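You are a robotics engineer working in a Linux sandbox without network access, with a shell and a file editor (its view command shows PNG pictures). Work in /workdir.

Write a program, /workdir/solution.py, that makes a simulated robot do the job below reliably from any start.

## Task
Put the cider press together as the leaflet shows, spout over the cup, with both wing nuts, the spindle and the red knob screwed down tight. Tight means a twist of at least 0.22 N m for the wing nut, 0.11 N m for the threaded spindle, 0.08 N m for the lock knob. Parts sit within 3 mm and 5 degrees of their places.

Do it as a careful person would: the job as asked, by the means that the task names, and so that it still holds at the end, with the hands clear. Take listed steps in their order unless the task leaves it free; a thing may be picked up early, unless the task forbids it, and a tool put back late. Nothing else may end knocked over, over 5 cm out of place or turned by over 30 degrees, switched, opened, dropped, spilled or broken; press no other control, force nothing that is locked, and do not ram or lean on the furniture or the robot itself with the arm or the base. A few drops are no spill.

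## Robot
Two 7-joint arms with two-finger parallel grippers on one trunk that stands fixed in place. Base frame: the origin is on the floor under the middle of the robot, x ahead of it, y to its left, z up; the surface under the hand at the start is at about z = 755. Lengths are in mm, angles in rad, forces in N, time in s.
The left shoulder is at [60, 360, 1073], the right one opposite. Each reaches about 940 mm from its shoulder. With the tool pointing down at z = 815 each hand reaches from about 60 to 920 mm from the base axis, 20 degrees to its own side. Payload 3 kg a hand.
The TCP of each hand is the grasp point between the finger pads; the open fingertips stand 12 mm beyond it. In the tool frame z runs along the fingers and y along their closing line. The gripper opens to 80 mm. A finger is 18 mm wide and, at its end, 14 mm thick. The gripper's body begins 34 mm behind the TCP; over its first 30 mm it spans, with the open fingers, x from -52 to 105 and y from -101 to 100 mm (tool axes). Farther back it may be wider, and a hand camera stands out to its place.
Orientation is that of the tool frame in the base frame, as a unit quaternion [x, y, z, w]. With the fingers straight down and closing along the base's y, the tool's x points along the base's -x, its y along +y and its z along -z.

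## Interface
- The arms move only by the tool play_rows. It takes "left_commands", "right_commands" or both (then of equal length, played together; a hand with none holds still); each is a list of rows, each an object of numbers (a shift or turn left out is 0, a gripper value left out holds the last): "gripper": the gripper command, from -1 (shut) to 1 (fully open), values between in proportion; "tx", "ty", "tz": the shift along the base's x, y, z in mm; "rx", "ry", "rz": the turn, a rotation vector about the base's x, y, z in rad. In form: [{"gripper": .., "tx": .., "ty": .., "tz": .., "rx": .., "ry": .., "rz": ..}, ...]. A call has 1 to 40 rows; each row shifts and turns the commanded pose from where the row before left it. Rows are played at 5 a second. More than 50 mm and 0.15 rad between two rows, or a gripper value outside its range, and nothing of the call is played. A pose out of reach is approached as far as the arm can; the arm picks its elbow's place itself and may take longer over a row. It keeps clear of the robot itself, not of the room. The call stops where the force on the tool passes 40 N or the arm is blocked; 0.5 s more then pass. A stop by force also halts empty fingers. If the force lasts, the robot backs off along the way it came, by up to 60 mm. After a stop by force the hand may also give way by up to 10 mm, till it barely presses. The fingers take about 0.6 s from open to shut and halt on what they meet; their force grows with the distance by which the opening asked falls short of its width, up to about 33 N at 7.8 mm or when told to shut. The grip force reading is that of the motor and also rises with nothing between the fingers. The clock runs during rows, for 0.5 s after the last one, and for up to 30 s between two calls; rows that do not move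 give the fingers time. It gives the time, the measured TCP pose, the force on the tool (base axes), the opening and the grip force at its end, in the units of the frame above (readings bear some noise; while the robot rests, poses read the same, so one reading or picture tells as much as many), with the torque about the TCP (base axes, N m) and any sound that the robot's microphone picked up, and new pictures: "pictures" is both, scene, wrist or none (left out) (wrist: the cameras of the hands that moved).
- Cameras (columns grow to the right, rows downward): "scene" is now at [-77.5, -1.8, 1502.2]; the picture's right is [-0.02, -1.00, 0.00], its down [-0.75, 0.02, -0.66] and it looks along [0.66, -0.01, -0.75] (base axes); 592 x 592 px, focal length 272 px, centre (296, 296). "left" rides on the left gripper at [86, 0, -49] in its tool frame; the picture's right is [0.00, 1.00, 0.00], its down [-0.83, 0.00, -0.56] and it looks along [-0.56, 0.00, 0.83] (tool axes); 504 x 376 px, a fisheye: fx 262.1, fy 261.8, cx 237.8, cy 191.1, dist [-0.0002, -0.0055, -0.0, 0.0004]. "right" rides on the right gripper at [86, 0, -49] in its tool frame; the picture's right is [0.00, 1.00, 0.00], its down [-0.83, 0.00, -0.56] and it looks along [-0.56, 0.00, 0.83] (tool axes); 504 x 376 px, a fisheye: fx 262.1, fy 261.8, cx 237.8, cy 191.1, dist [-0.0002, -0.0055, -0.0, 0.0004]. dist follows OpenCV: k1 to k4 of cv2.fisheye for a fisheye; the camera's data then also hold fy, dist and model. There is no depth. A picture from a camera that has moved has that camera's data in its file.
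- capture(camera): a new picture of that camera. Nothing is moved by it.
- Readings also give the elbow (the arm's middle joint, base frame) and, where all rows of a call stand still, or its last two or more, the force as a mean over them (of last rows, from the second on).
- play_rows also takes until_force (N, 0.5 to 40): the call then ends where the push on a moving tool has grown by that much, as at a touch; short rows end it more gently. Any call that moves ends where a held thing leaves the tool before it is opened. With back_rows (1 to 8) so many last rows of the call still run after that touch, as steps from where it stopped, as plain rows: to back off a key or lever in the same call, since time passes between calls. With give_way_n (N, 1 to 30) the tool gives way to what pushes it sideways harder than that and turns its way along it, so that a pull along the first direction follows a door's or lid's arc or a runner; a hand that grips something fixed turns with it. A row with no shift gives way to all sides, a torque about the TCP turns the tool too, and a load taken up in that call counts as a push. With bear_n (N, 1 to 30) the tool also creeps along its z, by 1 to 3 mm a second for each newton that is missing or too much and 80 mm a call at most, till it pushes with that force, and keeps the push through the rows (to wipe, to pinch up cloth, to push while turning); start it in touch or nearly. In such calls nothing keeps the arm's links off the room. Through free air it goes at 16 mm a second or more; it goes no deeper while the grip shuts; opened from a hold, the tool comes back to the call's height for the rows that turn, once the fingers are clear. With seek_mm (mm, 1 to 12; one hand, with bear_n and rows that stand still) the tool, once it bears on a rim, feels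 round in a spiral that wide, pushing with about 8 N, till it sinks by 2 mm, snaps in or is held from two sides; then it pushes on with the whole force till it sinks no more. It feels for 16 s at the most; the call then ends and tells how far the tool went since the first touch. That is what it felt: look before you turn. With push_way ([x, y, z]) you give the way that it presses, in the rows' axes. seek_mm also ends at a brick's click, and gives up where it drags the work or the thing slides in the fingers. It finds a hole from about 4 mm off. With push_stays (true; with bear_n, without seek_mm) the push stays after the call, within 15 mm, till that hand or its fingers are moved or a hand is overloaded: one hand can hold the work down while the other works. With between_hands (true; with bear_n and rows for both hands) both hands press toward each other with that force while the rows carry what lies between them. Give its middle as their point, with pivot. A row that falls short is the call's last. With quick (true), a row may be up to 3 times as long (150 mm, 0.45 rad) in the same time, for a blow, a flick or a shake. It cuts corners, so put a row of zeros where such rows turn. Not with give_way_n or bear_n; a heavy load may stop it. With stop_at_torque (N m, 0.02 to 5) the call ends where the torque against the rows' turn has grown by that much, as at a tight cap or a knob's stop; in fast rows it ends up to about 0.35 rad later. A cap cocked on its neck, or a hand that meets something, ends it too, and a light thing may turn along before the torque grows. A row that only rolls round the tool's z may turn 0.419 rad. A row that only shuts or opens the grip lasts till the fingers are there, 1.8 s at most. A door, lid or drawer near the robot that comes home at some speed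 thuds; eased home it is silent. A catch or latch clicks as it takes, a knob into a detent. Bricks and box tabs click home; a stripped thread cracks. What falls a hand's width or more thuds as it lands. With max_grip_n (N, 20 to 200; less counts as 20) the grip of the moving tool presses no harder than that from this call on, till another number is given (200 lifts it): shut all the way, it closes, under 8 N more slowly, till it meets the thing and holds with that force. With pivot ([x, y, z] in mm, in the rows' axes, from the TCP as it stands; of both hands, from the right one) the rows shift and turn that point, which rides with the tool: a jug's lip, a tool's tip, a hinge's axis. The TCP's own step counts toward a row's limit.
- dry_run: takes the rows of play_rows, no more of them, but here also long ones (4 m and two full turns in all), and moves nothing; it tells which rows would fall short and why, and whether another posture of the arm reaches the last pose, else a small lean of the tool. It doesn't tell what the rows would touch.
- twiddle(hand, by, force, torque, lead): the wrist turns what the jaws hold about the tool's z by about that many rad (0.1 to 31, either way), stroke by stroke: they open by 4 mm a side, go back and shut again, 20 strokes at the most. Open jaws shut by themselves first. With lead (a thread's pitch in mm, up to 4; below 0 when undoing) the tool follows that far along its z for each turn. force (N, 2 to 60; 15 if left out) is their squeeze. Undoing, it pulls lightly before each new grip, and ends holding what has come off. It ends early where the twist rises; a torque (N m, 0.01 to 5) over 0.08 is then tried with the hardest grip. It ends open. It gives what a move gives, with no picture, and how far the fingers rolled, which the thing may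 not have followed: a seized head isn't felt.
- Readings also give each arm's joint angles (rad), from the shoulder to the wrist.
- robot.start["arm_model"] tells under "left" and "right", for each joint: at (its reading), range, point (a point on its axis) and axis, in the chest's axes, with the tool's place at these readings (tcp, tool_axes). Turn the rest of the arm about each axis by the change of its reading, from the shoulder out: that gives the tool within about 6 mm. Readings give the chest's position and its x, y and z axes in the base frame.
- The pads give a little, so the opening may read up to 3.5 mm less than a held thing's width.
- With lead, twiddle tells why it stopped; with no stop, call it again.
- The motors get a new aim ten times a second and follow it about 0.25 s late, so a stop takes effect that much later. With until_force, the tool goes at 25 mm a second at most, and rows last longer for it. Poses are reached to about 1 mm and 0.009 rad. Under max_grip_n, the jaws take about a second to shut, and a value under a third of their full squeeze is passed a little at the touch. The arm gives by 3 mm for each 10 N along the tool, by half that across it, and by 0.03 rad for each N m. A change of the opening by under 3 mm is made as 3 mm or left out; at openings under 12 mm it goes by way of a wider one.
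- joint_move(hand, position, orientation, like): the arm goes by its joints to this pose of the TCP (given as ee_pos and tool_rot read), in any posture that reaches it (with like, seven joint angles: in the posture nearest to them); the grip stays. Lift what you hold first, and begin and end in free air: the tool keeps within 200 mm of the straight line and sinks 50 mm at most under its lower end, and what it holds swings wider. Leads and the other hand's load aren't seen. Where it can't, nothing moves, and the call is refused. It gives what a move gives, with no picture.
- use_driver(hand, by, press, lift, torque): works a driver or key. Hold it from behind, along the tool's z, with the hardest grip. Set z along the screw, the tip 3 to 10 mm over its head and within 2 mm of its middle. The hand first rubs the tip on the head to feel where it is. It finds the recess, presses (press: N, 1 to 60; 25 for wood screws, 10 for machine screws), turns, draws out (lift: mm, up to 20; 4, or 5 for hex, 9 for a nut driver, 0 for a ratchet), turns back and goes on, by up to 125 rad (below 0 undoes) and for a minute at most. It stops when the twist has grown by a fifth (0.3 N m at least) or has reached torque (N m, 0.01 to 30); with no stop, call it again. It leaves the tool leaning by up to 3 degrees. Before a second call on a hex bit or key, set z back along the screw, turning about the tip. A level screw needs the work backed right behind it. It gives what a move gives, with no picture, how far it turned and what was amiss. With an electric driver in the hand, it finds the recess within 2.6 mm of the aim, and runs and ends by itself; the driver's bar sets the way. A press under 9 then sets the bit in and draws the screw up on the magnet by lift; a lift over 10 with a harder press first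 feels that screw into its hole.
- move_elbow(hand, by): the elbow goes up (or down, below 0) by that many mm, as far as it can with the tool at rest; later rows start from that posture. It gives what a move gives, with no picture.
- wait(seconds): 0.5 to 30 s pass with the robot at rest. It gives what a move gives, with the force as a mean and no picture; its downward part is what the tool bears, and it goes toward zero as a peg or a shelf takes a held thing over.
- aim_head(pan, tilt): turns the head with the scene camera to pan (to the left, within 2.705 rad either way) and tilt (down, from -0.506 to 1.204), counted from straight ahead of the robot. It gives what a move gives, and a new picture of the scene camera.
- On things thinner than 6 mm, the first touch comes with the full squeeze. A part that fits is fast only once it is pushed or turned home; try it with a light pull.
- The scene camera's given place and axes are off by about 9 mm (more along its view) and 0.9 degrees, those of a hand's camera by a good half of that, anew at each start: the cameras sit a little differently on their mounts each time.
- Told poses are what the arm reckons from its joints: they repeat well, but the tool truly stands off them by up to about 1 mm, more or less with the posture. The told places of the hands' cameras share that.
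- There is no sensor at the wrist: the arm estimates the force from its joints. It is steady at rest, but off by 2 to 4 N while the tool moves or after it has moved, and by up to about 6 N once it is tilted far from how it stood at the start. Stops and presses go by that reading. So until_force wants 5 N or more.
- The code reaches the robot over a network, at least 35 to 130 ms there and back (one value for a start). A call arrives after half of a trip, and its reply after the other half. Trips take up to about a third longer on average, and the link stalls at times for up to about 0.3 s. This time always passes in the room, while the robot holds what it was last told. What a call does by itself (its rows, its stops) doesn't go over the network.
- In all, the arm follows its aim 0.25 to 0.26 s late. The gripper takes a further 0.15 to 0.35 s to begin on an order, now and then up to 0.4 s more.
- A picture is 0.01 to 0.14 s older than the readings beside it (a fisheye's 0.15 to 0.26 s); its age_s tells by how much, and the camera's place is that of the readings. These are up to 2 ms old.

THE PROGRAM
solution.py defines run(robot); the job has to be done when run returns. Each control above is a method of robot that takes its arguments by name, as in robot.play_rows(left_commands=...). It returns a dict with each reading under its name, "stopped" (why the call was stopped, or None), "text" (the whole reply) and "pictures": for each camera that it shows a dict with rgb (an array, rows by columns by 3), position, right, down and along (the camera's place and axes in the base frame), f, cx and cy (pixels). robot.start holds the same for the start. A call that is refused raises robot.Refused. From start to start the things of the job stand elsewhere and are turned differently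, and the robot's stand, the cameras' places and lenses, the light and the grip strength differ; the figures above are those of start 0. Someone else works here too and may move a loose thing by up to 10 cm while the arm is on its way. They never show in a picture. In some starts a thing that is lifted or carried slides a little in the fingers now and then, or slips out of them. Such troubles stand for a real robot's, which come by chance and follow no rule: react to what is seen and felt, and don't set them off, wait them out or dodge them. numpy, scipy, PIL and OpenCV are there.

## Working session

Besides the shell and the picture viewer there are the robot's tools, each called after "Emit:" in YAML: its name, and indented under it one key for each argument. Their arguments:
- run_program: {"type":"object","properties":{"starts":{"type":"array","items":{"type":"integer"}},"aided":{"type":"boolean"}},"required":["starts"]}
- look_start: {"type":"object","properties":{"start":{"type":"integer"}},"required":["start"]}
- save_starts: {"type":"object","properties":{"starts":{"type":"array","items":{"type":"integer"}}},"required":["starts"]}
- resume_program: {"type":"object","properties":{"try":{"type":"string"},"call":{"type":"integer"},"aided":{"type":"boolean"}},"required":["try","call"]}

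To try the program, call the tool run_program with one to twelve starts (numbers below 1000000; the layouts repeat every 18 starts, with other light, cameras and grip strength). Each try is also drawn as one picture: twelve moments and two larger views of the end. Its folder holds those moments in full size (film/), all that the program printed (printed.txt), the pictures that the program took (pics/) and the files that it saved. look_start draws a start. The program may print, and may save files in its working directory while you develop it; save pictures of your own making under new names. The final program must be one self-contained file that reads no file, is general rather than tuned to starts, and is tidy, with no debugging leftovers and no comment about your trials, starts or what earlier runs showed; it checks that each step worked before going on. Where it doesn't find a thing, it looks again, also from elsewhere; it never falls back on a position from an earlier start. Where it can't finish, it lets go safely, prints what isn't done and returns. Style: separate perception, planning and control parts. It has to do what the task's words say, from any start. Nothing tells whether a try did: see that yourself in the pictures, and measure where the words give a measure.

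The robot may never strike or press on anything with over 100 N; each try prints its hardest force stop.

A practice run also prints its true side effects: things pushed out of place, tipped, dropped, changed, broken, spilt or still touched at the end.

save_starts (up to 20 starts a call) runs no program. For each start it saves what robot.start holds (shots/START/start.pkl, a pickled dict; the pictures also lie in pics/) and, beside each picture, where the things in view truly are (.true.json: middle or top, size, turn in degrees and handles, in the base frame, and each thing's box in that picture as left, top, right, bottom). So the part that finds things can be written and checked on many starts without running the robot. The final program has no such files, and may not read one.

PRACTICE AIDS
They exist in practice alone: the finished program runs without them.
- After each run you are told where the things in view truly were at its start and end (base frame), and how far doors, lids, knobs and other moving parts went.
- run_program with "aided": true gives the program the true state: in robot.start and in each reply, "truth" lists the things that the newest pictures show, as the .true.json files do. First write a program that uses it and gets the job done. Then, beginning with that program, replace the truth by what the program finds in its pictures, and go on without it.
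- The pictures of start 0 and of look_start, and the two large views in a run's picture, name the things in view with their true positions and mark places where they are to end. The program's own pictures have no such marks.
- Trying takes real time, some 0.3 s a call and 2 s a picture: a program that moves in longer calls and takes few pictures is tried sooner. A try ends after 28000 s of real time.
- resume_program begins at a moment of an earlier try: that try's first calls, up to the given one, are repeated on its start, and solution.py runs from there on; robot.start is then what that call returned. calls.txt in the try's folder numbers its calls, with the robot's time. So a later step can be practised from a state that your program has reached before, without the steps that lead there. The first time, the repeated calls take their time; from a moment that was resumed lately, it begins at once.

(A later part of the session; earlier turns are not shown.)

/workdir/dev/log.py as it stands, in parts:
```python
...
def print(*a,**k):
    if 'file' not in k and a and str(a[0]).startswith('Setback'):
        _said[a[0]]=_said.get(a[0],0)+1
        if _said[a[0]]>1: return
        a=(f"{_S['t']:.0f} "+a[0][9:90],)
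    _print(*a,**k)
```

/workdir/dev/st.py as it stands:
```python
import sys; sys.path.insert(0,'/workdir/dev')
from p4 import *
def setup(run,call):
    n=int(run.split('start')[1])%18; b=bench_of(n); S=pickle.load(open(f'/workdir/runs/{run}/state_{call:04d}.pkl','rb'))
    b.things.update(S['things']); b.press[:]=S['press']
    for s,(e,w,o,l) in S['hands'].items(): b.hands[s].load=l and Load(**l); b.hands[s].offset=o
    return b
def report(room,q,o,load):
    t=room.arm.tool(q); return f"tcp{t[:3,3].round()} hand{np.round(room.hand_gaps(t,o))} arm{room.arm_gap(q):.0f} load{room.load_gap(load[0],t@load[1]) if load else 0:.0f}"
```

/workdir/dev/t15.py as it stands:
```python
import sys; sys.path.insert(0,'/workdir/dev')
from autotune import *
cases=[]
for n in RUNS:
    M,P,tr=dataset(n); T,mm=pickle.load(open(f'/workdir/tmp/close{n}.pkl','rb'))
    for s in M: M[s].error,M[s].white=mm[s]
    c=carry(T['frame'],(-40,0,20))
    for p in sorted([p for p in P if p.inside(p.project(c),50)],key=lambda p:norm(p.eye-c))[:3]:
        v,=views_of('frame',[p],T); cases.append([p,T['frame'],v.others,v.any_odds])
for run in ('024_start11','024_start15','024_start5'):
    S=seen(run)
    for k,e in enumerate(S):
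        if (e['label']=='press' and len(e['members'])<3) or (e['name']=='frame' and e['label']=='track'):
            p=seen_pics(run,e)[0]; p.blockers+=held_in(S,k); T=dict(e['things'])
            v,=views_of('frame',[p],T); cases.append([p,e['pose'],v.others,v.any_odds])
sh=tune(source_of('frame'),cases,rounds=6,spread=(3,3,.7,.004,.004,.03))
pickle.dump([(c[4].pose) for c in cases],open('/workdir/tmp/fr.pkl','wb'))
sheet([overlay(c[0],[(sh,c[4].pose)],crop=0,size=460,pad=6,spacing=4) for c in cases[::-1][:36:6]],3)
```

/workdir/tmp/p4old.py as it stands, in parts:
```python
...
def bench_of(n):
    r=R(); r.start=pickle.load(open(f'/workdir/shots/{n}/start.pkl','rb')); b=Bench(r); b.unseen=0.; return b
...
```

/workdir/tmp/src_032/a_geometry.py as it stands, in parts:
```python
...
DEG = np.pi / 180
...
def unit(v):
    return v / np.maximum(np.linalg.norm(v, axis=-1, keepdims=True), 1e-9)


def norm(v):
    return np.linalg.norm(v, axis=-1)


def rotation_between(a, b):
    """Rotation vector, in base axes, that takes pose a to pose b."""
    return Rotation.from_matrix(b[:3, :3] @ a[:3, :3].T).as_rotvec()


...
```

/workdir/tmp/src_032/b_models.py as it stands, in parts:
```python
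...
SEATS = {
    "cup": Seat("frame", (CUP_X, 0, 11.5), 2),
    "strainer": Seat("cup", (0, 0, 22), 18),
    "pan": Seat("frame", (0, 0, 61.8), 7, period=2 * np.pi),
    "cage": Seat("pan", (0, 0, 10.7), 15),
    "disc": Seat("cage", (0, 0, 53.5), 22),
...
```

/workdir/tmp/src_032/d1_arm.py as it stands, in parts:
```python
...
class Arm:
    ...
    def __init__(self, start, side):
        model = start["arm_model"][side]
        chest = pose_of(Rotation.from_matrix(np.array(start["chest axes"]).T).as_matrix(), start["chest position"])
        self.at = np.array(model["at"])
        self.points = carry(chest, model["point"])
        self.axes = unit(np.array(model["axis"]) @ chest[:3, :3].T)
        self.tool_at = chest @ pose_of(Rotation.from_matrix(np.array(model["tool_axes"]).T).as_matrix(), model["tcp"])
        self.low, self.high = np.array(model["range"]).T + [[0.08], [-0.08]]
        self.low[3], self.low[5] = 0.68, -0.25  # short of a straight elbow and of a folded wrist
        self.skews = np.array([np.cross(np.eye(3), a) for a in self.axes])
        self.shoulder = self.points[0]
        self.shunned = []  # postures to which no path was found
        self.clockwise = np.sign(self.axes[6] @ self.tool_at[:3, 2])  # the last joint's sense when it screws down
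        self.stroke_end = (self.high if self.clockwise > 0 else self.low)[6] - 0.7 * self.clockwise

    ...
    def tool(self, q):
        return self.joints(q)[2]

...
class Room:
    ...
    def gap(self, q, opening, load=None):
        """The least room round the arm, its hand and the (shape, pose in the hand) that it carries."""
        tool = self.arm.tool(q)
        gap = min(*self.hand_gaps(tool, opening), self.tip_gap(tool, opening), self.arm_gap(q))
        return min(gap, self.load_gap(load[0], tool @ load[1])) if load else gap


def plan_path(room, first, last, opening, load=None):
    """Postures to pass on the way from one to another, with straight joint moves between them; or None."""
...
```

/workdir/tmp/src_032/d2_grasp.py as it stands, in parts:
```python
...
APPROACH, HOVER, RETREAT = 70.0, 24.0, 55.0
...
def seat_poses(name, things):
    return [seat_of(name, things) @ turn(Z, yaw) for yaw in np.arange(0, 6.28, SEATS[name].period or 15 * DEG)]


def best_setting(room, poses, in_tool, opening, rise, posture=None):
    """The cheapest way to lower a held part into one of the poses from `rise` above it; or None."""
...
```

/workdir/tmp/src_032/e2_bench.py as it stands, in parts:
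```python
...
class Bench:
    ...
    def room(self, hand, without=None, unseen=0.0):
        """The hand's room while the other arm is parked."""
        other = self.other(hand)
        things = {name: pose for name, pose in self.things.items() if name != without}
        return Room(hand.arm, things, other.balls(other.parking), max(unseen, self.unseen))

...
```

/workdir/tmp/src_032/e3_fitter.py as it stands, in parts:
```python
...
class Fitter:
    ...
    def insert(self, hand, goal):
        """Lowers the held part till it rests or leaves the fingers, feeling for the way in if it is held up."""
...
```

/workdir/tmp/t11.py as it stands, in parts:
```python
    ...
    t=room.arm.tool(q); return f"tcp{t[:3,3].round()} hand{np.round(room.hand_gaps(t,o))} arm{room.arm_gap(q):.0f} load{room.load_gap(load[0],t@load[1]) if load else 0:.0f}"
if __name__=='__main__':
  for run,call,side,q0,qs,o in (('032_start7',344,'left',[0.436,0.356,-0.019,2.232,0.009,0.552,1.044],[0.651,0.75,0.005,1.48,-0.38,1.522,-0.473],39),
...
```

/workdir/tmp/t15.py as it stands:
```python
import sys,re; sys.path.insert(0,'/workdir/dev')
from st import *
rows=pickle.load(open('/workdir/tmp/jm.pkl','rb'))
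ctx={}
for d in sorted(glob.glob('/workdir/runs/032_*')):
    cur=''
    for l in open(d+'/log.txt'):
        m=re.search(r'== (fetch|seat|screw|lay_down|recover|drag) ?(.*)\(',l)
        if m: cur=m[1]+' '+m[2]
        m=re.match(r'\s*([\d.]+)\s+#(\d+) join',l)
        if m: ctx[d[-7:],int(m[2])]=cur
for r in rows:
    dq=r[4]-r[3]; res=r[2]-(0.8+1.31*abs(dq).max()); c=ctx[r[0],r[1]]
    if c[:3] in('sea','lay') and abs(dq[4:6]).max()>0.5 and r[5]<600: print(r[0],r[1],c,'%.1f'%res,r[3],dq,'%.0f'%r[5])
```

```bash
cd /workdir; cat >> tmp/t15.py <<'E'
print('----')
out=[]
for r in rows:
    dq=r[4]-r[3]; res=r[2]-(0.8+1.31*abs(dq).max()); c=ctx[r[0],r[1]]
    if r[7]>1.0 and r[7]/abs(dq).max()>1.25: out.append((r[7]/abs(dq).max(),r[0],r[1],c[:12],'res %.1f'%res,'A %.1f dt %.1f'%(r[7],r[2]),'rate %.2f'%(r[7]/(r[2]-.8))))
for o in sorted(out)[::-1][:60]: print('%.2f'%o[0],*o[1:])
E
python3 tmp/t15.py | sed -n '/----/,$p'
```

```text
----
2.43 start16 543 fetch nut 2  res 0.4 A 2.8 dt 2.7 rate 1.46
2.39 start17 568 fetch spindl res 0.2 A 3.1 dt 2.7 rate 1.65
2.30 _start0 823 fetch knob  res 0.2 A 3.0 dt 2.7 rate 1.57
2.27 _start7 164 fetch pan  res -0.1 A 1.0 dt 1.3 rate 2.06
2.24 start16 385 fetch nut 1  res 0.4 A 2.6 dt 2.7 rate 1.37
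2.22 start12 88 fetch pan  res 0.0 A 1.1 dt 1.5 rate 1.60
2.21 _start7 326 fetch nut 1  res 0.2 A 2.2 dt 2.3 rate 1.43
2.14 start17 321 fetch nut 1  res -0.0 A 2.6 dt 2.4 rate 1.64
2.05 _start0 269 fetch nut 1  res 0.2 A 2.1 dt 2.4 rate 1.33
1.99 start16 373 lay_down nut res 0.6 A 2.4 dt 3.0 rate 1.10
1.98 _start6 344 screw nut 1  res 0.6 A 3.1 dt 3.5 rate 1.16
1.96 start17 466 screw nut 2  res 0.4 A 3.0 dt 3.2 rate 1.27
1.92 _start3 562 seat spindle res 0.6 A 2.6 dt 3.2 rate 1.09
1.89 _start8 529 seat spindle res 1.5 A 2.3 dt 3.9 rate 0.73
1.87 _start6 588 lay_down spi res 0.2 A 2.0 dt 2.4 rate 1.25
1.84 start14 472 fetch spindl res 0.3 A 1.9 dt 2.4 rate 1.17
1.83 start15 477 fetch spindl res 0.0 A 1.2 dt 1.7 rate 1.38
1.83 _start8 223 fetch beam  res 0.3 A 2.2 dt 2.7 rate 1.14
1.82 _start6 304 fetch nut 1  res 0.3 A 2.0 dt 2.5 rate 1.17
1.81 _start0 803 fetch knob  res 0.1 A 1.4 dt 1.9 rate 1.31
1.81 _start5 489 seat spindle res 0.1 A 1.5 dt 2.0 rate 1.27
1.78 start15 82 seat straine res 0.2 A 1.5 dt 2.1 rate 1.13
1.76 _start5 400 screw nut 2  res 0.1 A 3.1 dt 3.2 rate 1.31
1.74 _start0 131 fetch cage  res 0.8 A 1.4 dt 2.7 rate 0.76
1.73 _start3 432 seat nut 2  res 0.7 A 2.4 dt 3.3 rate 0.97
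1.73 _start0 573 screw nut 2  res 0.1 A 2.2 dt 2.5 rate 1.28
1.72 _start0 85 seat straine res 0.2 A 1.4 dt 2.0 rate 1.14
1.72 start12 287 screw nut 1  res -0.1 A 3.0 dt 3.0 rate 1.37
1.71 _start8 384 fetch nut 2  res 0.0 A 3.1 dt 3.2 rate 1.28
1.69 _start3 542 fetch spindl res 1.1 A 2.0 dt 3.5 rate 0.74
1.68 start14 466 lay_down spi res -0.0 A 2.4 dt 2.6 rate 1.32
1.68 start16 553 fetch nut 2  res 0.0 A 2.1 dt 2.5 rate 1.25
1.68 _start7 119 fetch strain res -0.0 A 1.1 dt 1.6 rate 1.34
1.67 _start7 264 fetch beam  res 0.1 A 2.4 dt 2.8 rate 1.20
1.62 _start3 446 screw nut 2  res 0.5 A 3.2 dt 3.9 rate 1.04
1.60 start16 360 fetch nut 1  res -0.0 A 1.6 dt 2.1 rate 1.26
1.60 _start5 503 screw spindl res -0.0 A 1.5 dt 2.0 rate 1.24
1.59 _start4 441 screw nut 2  res 0.1 A 1.5 dt 2.1 rate 1.15
1.59 start17 118 seat straine res 0.0 A 1.2 dt 1.8 rate 1.20
1.58 _start4 421 seat nut 2  res 0.7 A 1.9 dt 3.1 rate 0.84
1.56 _start7 426 fetch nut 1  res -0.1 A 1.5 dt 2.0 rate 1.27
1.55 start16 548 fetch nut 2  res -0.0 A 1.1 dt 1.7 rate 1.19
1.54 _start0 246 fetch nut 1  res 0.0 A 4.2 dt 4.4 rate 1.16
1.54 start16 387 fetch nut 1  res 0.2 A 1.4 dt 2.2 rate 0.98
1.54 start17 344 seat nut 1  res 0.2 A 1.8 dt 2.6 rate 1.01
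1.53 start14 378 screw nut 2  res 0.0 A 1.5 dt 2.1 rate 1.17
1.53 start15 394 screw nut 2  res 0.1 A 1.3 dt 2.0 rate 1.10
1.52 _start0 238 fetch nut 1  res 0.1 A 1.1 dt 1.8 rate 1.09
1.51 _start4 305 screw nut 1  res 0.0 A 1.0 dt 1.7 rate 1.12
1.50 _start0 168 fetch disc  res 0.1 A 1.4 dt 2.1 rate 1.06
1.50 _start0 530 fetch nut 2  res 0.1 A 4.5 dt 4.8 rate 1.12
1.49 _start5 384 seat nut 2  res 0.1 A 1.7 dt 2.4 rate 1.05
1.47 start14 581 fetch wheel  res 0.0 A 3.4 dt 3.8 rate 1.12
1.47 _start8 278 seat nut 1  res 0.0 A 1.2 dt 1.9 rate 1.10
1.46 _start8 291 screw nut 1  res -0.0 A 1.0 dt 1.7 rate 1.16
1.46 _start0 288 seat nut 1  res 0.1 A 1.7 dt 2.4 rate 1.03
1.44 start15 279 screw nut 1  res 0.1 A 1.0 dt 1.9 rate 0.95
1.44 _start0 535 fetch nut 2  res 0.1 A 2.1 dt 2.8 rate 1.06
1.44 _start8 404 seat nut 2  res 0.1 A 1.2 dt 2.0 rate 1.03
1.44 _start5 297 screw nut 1  res -0.1 A 1.0 dt 1.7 rate 1.16
```

```bash
cd /workdir; cat > tmp/t16.py <<'E'
import sys; sys.path.insert(0,'/workdir/dev')
from st import *
def cmp(arm,q0,tgt,qs):
    q0,tgt,qs=map(np.array,(q0,tgt,qs)); ts=arm.tool(qs)
    fs=np.linspace(0,1,101); T=arm.tool(q0+fs[:,None]*(tgt-q0)); d=norm(T[:,:3,3]-ts[:3,3]); a=np.array([norm(rotation_between(t,ts)) for t in T])/DEG
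    print('   pos f',fs[d.argmin()],'%.0f mm'%d.min(),'| ori f',fs[a.argmin()],'%.0f deg'%a.min(),'rot there',rotation_between(T[d.argmin()],ts)/DEG,'dq',qs-(q0+fs[d.argmin()]*(tgt-q0)))
park=[-0.295,-0.639,-0.141,2.515,-0.087,1.264,-0.387]
for run,call,side,q0,qs,o in (('032_start7',364,'left',park,[0.408,0.213,-0.176,1.71,-0.805,1.492,-1.185],39),
      ('032_start7',391,'left',[0.4,0.473,0.136,1.491,-1.115,1.443,-2.313],[0.585,0.473,0.01,1.559,-1.227,1.41,-2.021],40)):
    b=setup(run,call); h=b.hands[side]; L=h.load; room=b.room(h); q0=np.array(q0)
    s=best_setting(room,seat_poses(L.name,b.things),L.held,L.opening,SEATS[L.name].lead_in+HOVER,q0)
    path=plan_path(room,q0,s.posture,o,L.body); print(run,np.array(path))
    for t in path: cmp(room.arm,q0,t,qs)
E
python3 tmp/t16.py; grep -h -B4 "join.*held\|join.*left the tool\|join.*stopped" runs/032_start{7,17,8,15,0}/log.txt | grep "join" | sed 's/stops so far.*N//; s/F\[.*Q/Q/' | cut -c1-170 | head -40
```

```text
032_start7 [[ 1.01  0.6  -0.25  1.52 -1.8   1.02 -0.92]
 [ 1.01  0.73 -0.24  1.52 -1.83  1.06 -0.78]]
   pos f 0.54 6 mm | ori f 0.56 29 deg rot there [ 4.14 29.48 -0.89] dq [-0.    0.18  0.02 -0.27  0.21  0.36 -0.51]
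   pos f 0.53 33 mm | ori f 0.5700000000000001 29 deg rot there [ 2.32 28.88 -4.84] dq [ 0.01  0.13  0.02 -0.28  0.21  0.34 -0.59]
032_start7 [[ 1.33  0.51 -0.49  1.9  -1.99  1.41 -0.6 ]
 [ 1.15  0.91 -0.4   1.46 -1.92  1.35 -0.61]]
   pos f 0.23 1 mm | ori f 0.16 2 deg rot there [-2.88  5.74 -0.03] dq [-0.03 -0.01  0.02 -0.03  0.09 -0.02 -0.1 ]
   pos f 0.17 30 mm | ori f 0.17 2 deg rot there [-0.79 -0.07 -1.66] dq [ 0.06 -0.07 -0.03  0.07  0.03 -0.02  0.  ]
 146.4   #85 join l -> [612.5   2.3 871. ] Q[0.492, 0.623, 0.08, 1.682, 0.009, 0.942, 0.578] stopped (left hand): the held thing left the tool; the commanded pose is now 
 506.9   #345 join l -> [575.  58. 869.] Q[0.651, 0.75, 0.005, 1.48, -0.38, 1.522, -0.473]  (the readings are from after the stop); the commanded pose is now the measured
 533.7   #362 join r -> [ 590.3   43.3 1092.7] Q[0.63, 0.358, 0.024, 1.525, -0.009, 1.258, 1.175] 
 542.6   #365 join r -> [ 380.  -521.1 1129.9] Q[-0.298, -0.639, -0.14, 2.515, -0.089, 1.264, -0.384] 
 545.2   #366 join l -> [ 663.2  355.9 1151.4] Q[0.408, 0.213, -0.176, 1.71, -0.805, 1.492, -1.185] heard: thud  stopped (left hand): the held thing left the tool; the co
 582.7   #392 join l -> [708.1 283.9 955.2] Q[-0.333, 0.642, 0.609, 1.532, -0.443, 1.318, -3.341] 
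 585.1   #393 join l -> [ 734.2  177.1 1115.1] Q[0.4, 0.473, 0.136, 1.491, -1.115, 1.443, -2.313] 
 586.6   #394 join l -> [ 721.3  129.2 1109.1] Q[0.585, 0.473, 0.01, 1.559, -1.227, 1.41, -2.021] heard: thud, thud  stopped (left hand): the held thing left the tool; th
 327.7   #225 join l -> [ 582.5  164.7 1073.2] Q[0.119, 0.03, 0.236, 2.03, -0.007, 1.079, -1.988] heard: thud stopped (left hand): the held thing left the tool; the comma
 772.0   #478 join r -> [ 379.8 -521.4 1130.4] Q[-0.3, -0.641, -0.138, 2.515, -0.089, 1.264, -0.384]
 774.8   #479 join l -> [512.1 -49.7 953.7] Q[0.579, 0.316, 0.236, 1.99, -0.525, 0.866, -1.71]  (the readings are from after the stop); the commanded pose is now the meas
 887.8   #552 join l -> [276.2  62.7 920.7] Q[0.684, -0.323, 0.314, 2.908, -0.028, 0.401, -2.463] 
 892.1   #553 join l -> [277.5 120.4 908.8] Q[0.337, 0.222, 0.377, 2.321, 0.134, 1.548, 0.208] the left wrist leant on something, up to 22 N  stopped (left hand): the arm
```

```bash
cd /workdir; cat > tmp/t17.py <<'E'
import sys; sys.path.insert(0,'/workdir/dev')
from st import *
b=bench_of(7); park=[-0.295,-0.639,-0.141,2.515,-0.087,1.264,-0.387]
C=[('left',[0.436,0.356,-0.019,2.232,0.009,0.552,1.044],[1.16,0.62,-0.22,1.71,-1.75,1.23,-0.76],[0.651,0.75,0.005,1.48,-0.38,1.522,-0.473]),
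('left',park,[1.01,0.6,-0.25,1.52,-1.8,1.02,-0.92],[0.408,0.213,-0.176,1.71,-0.805,1.492,-1.185]),
('right',[0.49,0.194,-0.002,2.168,0.101,0.682,0.145],[0.83,0.82,-0.09,1.59,-0.74,0.75,-1.24],[0.593,0.611,0.019,1.637,-0.147,1.094,-0.707]),
('left',[0.684,-0.323,0.314,2.908,-0.028,0.401,-2.463],[0.01,-0.38,0.02,2.87,1.76,1.71,0.66],[0.337,0.222,0.377,2.321,0.134,1.548,0.208]),
('left',[0.4,0.473,0.136,1.491,-1.115,1.443,-2.313],[1.33,0.51,-0.49,1.9,-1.99,1.41,-0.6],[0.585,0.473,0.01,1.559,-1.227,1.41,-2.021])]
if __name__=='__main__':
  for side,q0,q1,qs in C:
    arm=b.hands[side].arm; q0,q1,qs=map(np.array,(q0,q1,qs)); fs=np.linspace(0,1,101); T=arm.tool(q0+fs[:,None]*(q1-q0)); ts=arm.tool(qs)
    R=Rotation.from_matrix(T[:,:3,:3]); S=Rotation.from_matrix(ts[:3,:3]); f=norm(T[:,:3,3]-ts[:3,3]).argmin()
    def rep(name,Rs): a=(Rs*S.inv()).magnitude()/DEG; print(f'   {name:12s} at f {a[f]:.0f}  min {a.min():.0f} at {a.argmin()}')
    print('f',f,'z',ts[:3,2],'trace',T[::20,:3,2].round(2).tolist())
    rep('straight',R)
    r=(R[-1]*R[0].inv()).as_rotvec(); rep('slerp',Rotation.from_rotvec(fs[:,None]*r)*R[0]); rep('long',Rotation.from_rotvec(fs[:,None]*(r-2*np.pi*unit(r)))*R[0])
    w=(R[1:]*R[:-1].inv()).as_rotvec(); c=np.r_[[[0,0,0]],np.cumsum(w,0)]; rep('sum base',Rotation.from_rotvec(c)*R[0])
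    w2=(R[:-1].inv()*R[1:]).as_rotvec(); c=np.r_[[[0,0,0]],np.cumsum(w2,0)]; rep('sum tool',R[0]*Rotation.from_rotvec(c))
    L=[R[0]]
    for x in w: L.append(L[-1]*Rotation.from_rotvec(R[0].inv().apply(x)))
    rep('base as tool',Rotation.concatenate(L))
    L=[R[0]]
    for x in w2: L.append(Rotation.from_rotvec(R[0].apply(x))*L[-1])
    rep('tool as base',Rotation.concatenate(L))
E
python3 tmp/t17.py
```

```text
f 45 z [-0.2   0.61 -0.76] trace [[0.0, 0.0, -1.0], [0.07, 0.23, -0.97], [0.28, 0.43, -0.86], [0.56, 0.51, -0.65], [0.83, 0.44, -0.35], [0.98, 0.22, 0.01]]
   straight     at f 41  min 40 at 49
   slerp        at f 178  min 104 at 100
   long         at f 58  min 56 at 53
   sum base     at f 44  min 44 at 47
   sum tool     at f 37  min 34 at 52
   base as tool at f 48  min 48 at 45
   tool as base at f 34  min 29 at 54
f 54 z [ 0.02  0.76 -0.65] trace [[-0.0, -0.0, -1.0], [-0.03, 0.33, -0.94], [0.13, 0.62, -0.78], [0.44, 0.72, -0.53], [0.78, 0.58, -0.25], [0.98, 0.19, 0.02]]
   straight     at f 30  min 30 at 56
   slerp        at f 42  min 42 at 55
   long         at f 165  min 87 at 100
   sum base     at f 29  min 28 at 57
   sum tool     at f 29  min 29 at 57
   base as tool at f 28  min 27 at 57
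   tool as base at f 29  min 28 at 58
f 49 z [-0.09 -0.21 -0.97] trace [[0.06, 0.1, -0.99], [0.09, -0.0, -1.0], [0.15, -0.1, -0.98], [0.23, -0.19, -0.96], [0.33, -0.25, -0.91], [0.44, -0.29, -0.85]]
   straight     at f 16  min 16 at 49
   slerp        at f 12  min 12 at 49
   long         at f 176  min 67 at 0
   sum base     at f 17  min 17 at 49
   sum tool     at f 16  min 16 at 49
   base as tool at f 18  min 18 at 48
   tool as base at f 16  min 16 at 49
f 17 z [-0.72  0.38 -0.58] trace [[0.17, -0.06, -0.98], [-0.13, -0.03, -0.99], [-0.4, -0.27, -0.88], [-0.46, -0.64, -0.61], [-0.27, -0.94, -0.22], [0.04, -0.98, 0.22]]
   straight     at f 126  min 63 at 53
   slerp        at f 176  min 125 at 100
   long         at f 148  min 105 at 67
   sum base     at f 126  min 72 at 50
   sum tool     at f 126  min 52 at 58
   base as tool at f 126  min 79 at 47
   tool as base at f 125  min 47 at 57
f 23 z [ 0.52  0.77 -0.37] trace [[0.39, 0.77, -0.51], [0.53, 0.79, -0.31], [0.67, 0.74, -0.11], [0.78, 0.61, 0.08], [0.87, 0.43, 0.24], [0.9, 0.21, 0.37]]
   straight     at f 6  min 2 at 16
   slerp        at f 11  min 7 at 14
   long         at f 75  min 15 at 0
   sum base     at f 7  min 2 at 16
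   sum tool     at f 6  min 2 at 16
   base as tool at f 7  min 2 at 16
   tool as base at f 6  min 2 at 16
```

```bash
cd /workdir; cat > tmp/t18.py <<'E'
import sys; sys.path.insert(0,'/workdir/dev')
from st import *
b=setup('032_start7',27); h=b.hands['left']; room=b.room(h)
q0,q1,qs=map(np.array,([0.436,0.356,-0.019,2.232,0.009,0.552,1.044],[1.16,0.62,-0.22,1.71,-1.75,1.23,-0.76],[0.651,0.75,0.005,1.48,-0.38,1.522,-0.473]))
for d1 in (-.1,-.05,0,.05,.1):
  for d2,d4 in ((0,0),(0,-.05),(-.05,-.05),(0,-.1)):
    d=np.array([d1,d2,0,d4,0,0,0])
    print(d1,d2,d4,'%.0f'%min(room.gap(q0+d+f*(q1-q0),39) for f in np.linspace(0,1,41)),report(room,qs+d,39,None))
E
python3 tmp/t18.py
```

```text
-0.1 0 0 5 tcp[602. 111. 869.] hand[ 43. -30.] arm17 load0
-0.1 0 -0.05 0 tcp[618. 101. 885.] hand[ 26. -27.] arm10 load0
-0.1 -0.05 -0.05 13 tcp[626.  97. 916.] hand[ 18. -16.] arm12 load0
-0.1 0 -0.1 1 tcp[633.  92. 902.] hand[ 10. -19.] arm7 load0
-0.05 0 0 24 tcp[589.  84. 869.] hand[53. -7.] arm45 load0
-0.05 0 -0.05 17 tcp[605.  74. 885.] hand[41. -9.] arm40 load0
-0.05 -0.05 -0.05 15 tcp[612.  69. 916.] hand[36. -9.] arm42 load0
-0.05 0 -0.1 2 tcp[619.  64. 902.] hand[30. -8.] arm40 load0
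0 0 0 44 tcp[575.  58. 869.] hand[60. 17.] arm70 load0
0 0 -0.05 32 tcp[590.  47. 885.] hand[60.  8.] arm72 load0
0 -0.05 -0.05 32 tcp[597.  42. 916.] hand[60.  8.] arm74 load0
0 0 -0.1 23 tcp[604.  36. 902.] hand[55. 10.] arm65 load0
0.05 0 0 60 tcp[559.  33. 869.] hand[60. 42.] arm78 load0
0.05 0 -0.05 56 tcp[573.  21. 885.] hand[60. 40.] arm74 load0
0.05 -0.05 -0.05 56 tcp[580.  15. 916.] hand[60. 42.] arm78 load0
0.05 0 -0.1 49 tcp[587.  10. 902.] hand[60. 44.] arm66 load0
0.1 0 0 60 tcp[542.   8. 869.] hand[60. 46.] arm93 load0
0.1 0 -0.05 60 tcp[556.  -4. 885.] hand[60. 29.] arm85 load0
0.1 -0.05 -0.05 60 tcp[562. -10. 916.] hand[60. 43.] arm85 load0
0.1 0 -0.1 60 tcp[569. -16. 902.] hand[60. 28.] arm76 load0
```

```bash
cd /workdir; wc -l src/*; ls runs 2>/dev/null | tail -5; ls | head -40
```

```text
   190 src/a_geometry.py
   196 src/b_models.py
    58 src/c0_colour.py
   233 src/c1_fit.py
    42 src/c2_board.py
   348 src/c3_search.py
   287 src/d1_arm.py
   374 src/d2_grasp.py
   154 src/e1_hand.py
   224 src/e2_bench.py
   278 src/e3_fitter.py
    88 src/f_job.py
  2472 total
032_start5
032_start6
032_start7
032_start8
033_start7
__pycache__
dev
pics
runs
shots
solution.py
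src
start0
tmp
```

```bash
cd /workdir; cat src/e1_hand.py; cat src/f_job.py
```

```text
# ======================================================================================
# Control: one hand's moves, grip and camera
# ======================================================================================

class Setback(Exception):
    """A step did not work out; it may be tried again."""


def ensure(condition, trouble):
    if not condition:
        raise Setback(trouble)


def unhindered(stopped):
    ensure(not stopped, f"a move was stopped: {stopped}")


class Link:
    """The robot and its newest readings."""

    def __init__(self, robot):
        self.robot, self.readings = robot, dict(robot.start)

    def call(self, control, **arguments):
        try:
            reply = getattr(self.robot, control)(**arguments)
        except self.robot.Refused as refusal:
            raise Setback(f"{control} was refused: {refusal}") from None
        self.readings.update(reply)
        return reply


@dataclass
class Load:
    """A part in a hand."""
    name: str
    held: np.ndarray
    width: float
    opening: float  # for letting it go
    for_seat: bool
    lay: np.ndarray  # its pose before it was taken
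    tries: int = 0

    @property
    def body(self):
        return shape_of(self.name), self.held


class Hand:
    """One arm with its gripper and camera. Its poses agree with the places that its camera is told to have."""

    def __init__(self, link, side):
        self.link, self.side = link, side
        self.arm = Arm(link.robot.start, side)
        self.mount = Mount()
        self.offset = np.zeros(3)
        self.pictured = self.load = None
        self.parking = self.arm.postures(shift(380, 520 * np.sign(self.arm.shoulder[1]), 1130) @ DOWN)[0][0]
        self.note_camera(Picture(link.robot.start["pictures"][side], self.mount), 1.0)

    def reading(self, what):
        return np.array(self.link.readings[f"{self.side}_{what}"], float)

    @property
    def pose(self):
        if self.pictured is not None:
            return self.pictured
        return pose_of(Rotation.from_quat(self.reading("tool_rot")).as_matrix(), self.reading("ee_pos") + self.offset)

    @property
    def posture(self):
        return self.reading("joint angles")

    @property
    def opening(self):
        return float(self.reading("opening"))

    @property
    def twist(self):
        """The torque about the upright that resists a clockwise turn."""
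        return float(self.reading("wrist_torque")[2])

    @property
    def stroke_left(self):
        """How far the hand may still turn clockwise till a screwing stroke ends."""
        return self.arm.clockwise * (self.arm.stroke_end - self.posture[6])

    @property
    def parked(self):
        return norm(self.pose[:3, 3] - self.arm.tool(self.parking)[:3, 3]) < 20

    def balls(self, posture):
        """Balls (middle, radius) that cover the arm and the hand."""
        hand = carry(self.arm.tool(posture), [(0, -60, -70), (0, 60, -70), (50, 0, -50), (0, 0, -30)])
        return np.r_[np.c_[self.arm.balls(posture), self.arm.BALL_RADII], np.c_[hand, np.full(4, 75.0)]]

    def note_camera(self, picture, weight):
        self.pictured = picture.tool
        self.offset += weight * (self.pictured[:3, 3] - self.reading("ee_pos") - self.offset)

    def act(self, control, **arguments):
        self.pictured = None
        return self.link.call(control, **arguments)

    def rows(self, steps, opening=None, **options):
        """Plays rows of (shift, rotation vector); gives the reason if they were stopped."""
        rows = [dict(zip(("tx", "ty", "tz", "rx", "ry", "rz"), map(float, step))) for step in steps]
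        if opening is not None:
            rows[0]["gripper"] = float(np.clip(2 * opening / WIDE_OPEN - 1, -1, 1))
        for k in range(0, len(rows), 40):
            stopped = self.act("play_rows", **{f"{self.side}_commands": rows[k:k + 40]}, **options)["stopped"]
            if stopped:
                return stopped
        return None

    def line(self, goal, speed=200.0, **options):
        """Moves straight to a pose; gives the reason if it was stopped."""
        step = np.r_[goal[:3, 3] - self.pose[:3, 3], rotation_between(self.pose, goal)]
        count = int(max(norm(step[:3]) / (speed / 5), norm(step[3:]) / 0.13)) + 1
        return self.rows([step / count] * count, **options)

    def slide(self, by, speed=200.0, **options):
        return self.line(moved(self.pose, by), speed, **options)

    def roll(self, angle, sink=0.0, **options):
        """Turns the upright hand clockwise while it sinks a little."""
        count = int(abs(angle) / 0.4) + 1
        return self.rows([(0, 0, -sink / count, 0, 0, -angle / count)] * count, **options)

    def swing(self, posture, splits=2):
        """Moves by the joints to a posture; gives the reason if it was stopped."""
        goal = self.arm.tool(posture)
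        try:
            return self.act("joint_move", hand=self.side, position=(goal[:3, 3] - self.offset).tolist(),
                            orientation=Rotation.from_matrix(goal[:3, :3]).as_quat().tolist(),
                            like=posture.tolist())["stopped"]
        except Setback:
            if not splits:
                raise
        return self.swing((self.posture + posture) / 2, splits - 1) or self.swing(posture, splits - 1)

    def grip(self, opening, **options):
        return self.rows([np.zeros(6)], opening, **options)

    def rest(self, seconds=0.5):
        self.link.call("wait", seconds=seconds)

    def look(self):
        self.rest()
        picture = Picture(self.link.call("capture", camera=self.side)["pictures"][self.side], self.mount, self.opening)
        self.note_camera(picture, 0.3)
        return picture


# ======================================================================================
# The job
# ======================================================================================

PATIENCE = 800.0  # in s, with one step


def persist(fitter, step, tries):
    """Calls a step till it returns True, recovering from setbacks; gives whether it did so in its tries and time."""
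    bench = fitter.bench
    until = bench.link.readings["time_s"] + PATIENCE
    for hand in bench.hands.values():
        hand.arm.shunned.clear()
    for _ in range(tries):
        if bench.link.readings["time_s"] > until:
            break
        try:
            if step():
                return True
        except Setback as setback:
            print(f"Setback: {setback}.")
            with suppress(Setback):
                fitter.recover()
    return False


def clear_away(fitter, name, pull):
    """Does what comes next to get a part out of the frame's way; gives whether it is out of it."""
    if fitter.bench.holder:
        fitter.lay_down(fitter.bench.holder)
    elif name in fitter.things and in_the_way(name, fitter.things, pull):
        fitter.fetch(name)
    else:
        return True
    return False


def bring_within_reach(fitter):
    """Draws the frame nearer if no arm could screw over its middle."""
    pull = pull_needed([hand.arm for hand in fitter.bench.hands.values()], fitter.things)
    if pull.any():
        place = fitter.things["frame"][:3, 3] + pull
        for name in ("nut 1", "nut 2", "knob", "cup", "strainer", "disc"):
            persist(fitter, partial(clear_away, fitter, name, pull), 8)
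        persist(fitter, partial(fitter.draw_frame, place), 3)


def advance(fitter, name):
    """Does what comes next for a part; gives whether the part is done with."""
    bench, hand = fitter.bench, fitter.bench.holder
    if bench.press_lost:
        fitter.scout.find_press()
    if name in bench.press:
        if SEATS[name].pitch:
            fitter.screw(name)
        return True
    if hand is None:
        fitter.fetch(name)
    elif hand.load.name == name and hand.load.for_seat and hand.load.tries < 3:
        fitter.seat(hand)
    else:
        fitter.lay_down(hand)
    return False


def stand_back(fitter):
    """Puts down what is still held and takes the hands away from the work."""
    bench = fitter.bench
    if bench.holder:
        fitter.lay_down(bench.holder)
    for hand in bench.hands.values():
        bench.park(hand)
    return True


def run(robot):
    bench = Bench(robot)
    scout = Scout(bench)
    fitter = Fitter(bench, scout)
    undone = list(SEATS)
    if persist(fitter, lambda: scout.survey() or True, 3):
        bring_within_reach(fitter)
        while undone and persist(fitter, partial(advance, fitter, undone[0]), 24):
            undone.pop(0)
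        persist(fitter, partial(stand_back, fitter), 4)
    print(f"Not done: {', '.join(undone)}." if undone else "The press is put together.")
```

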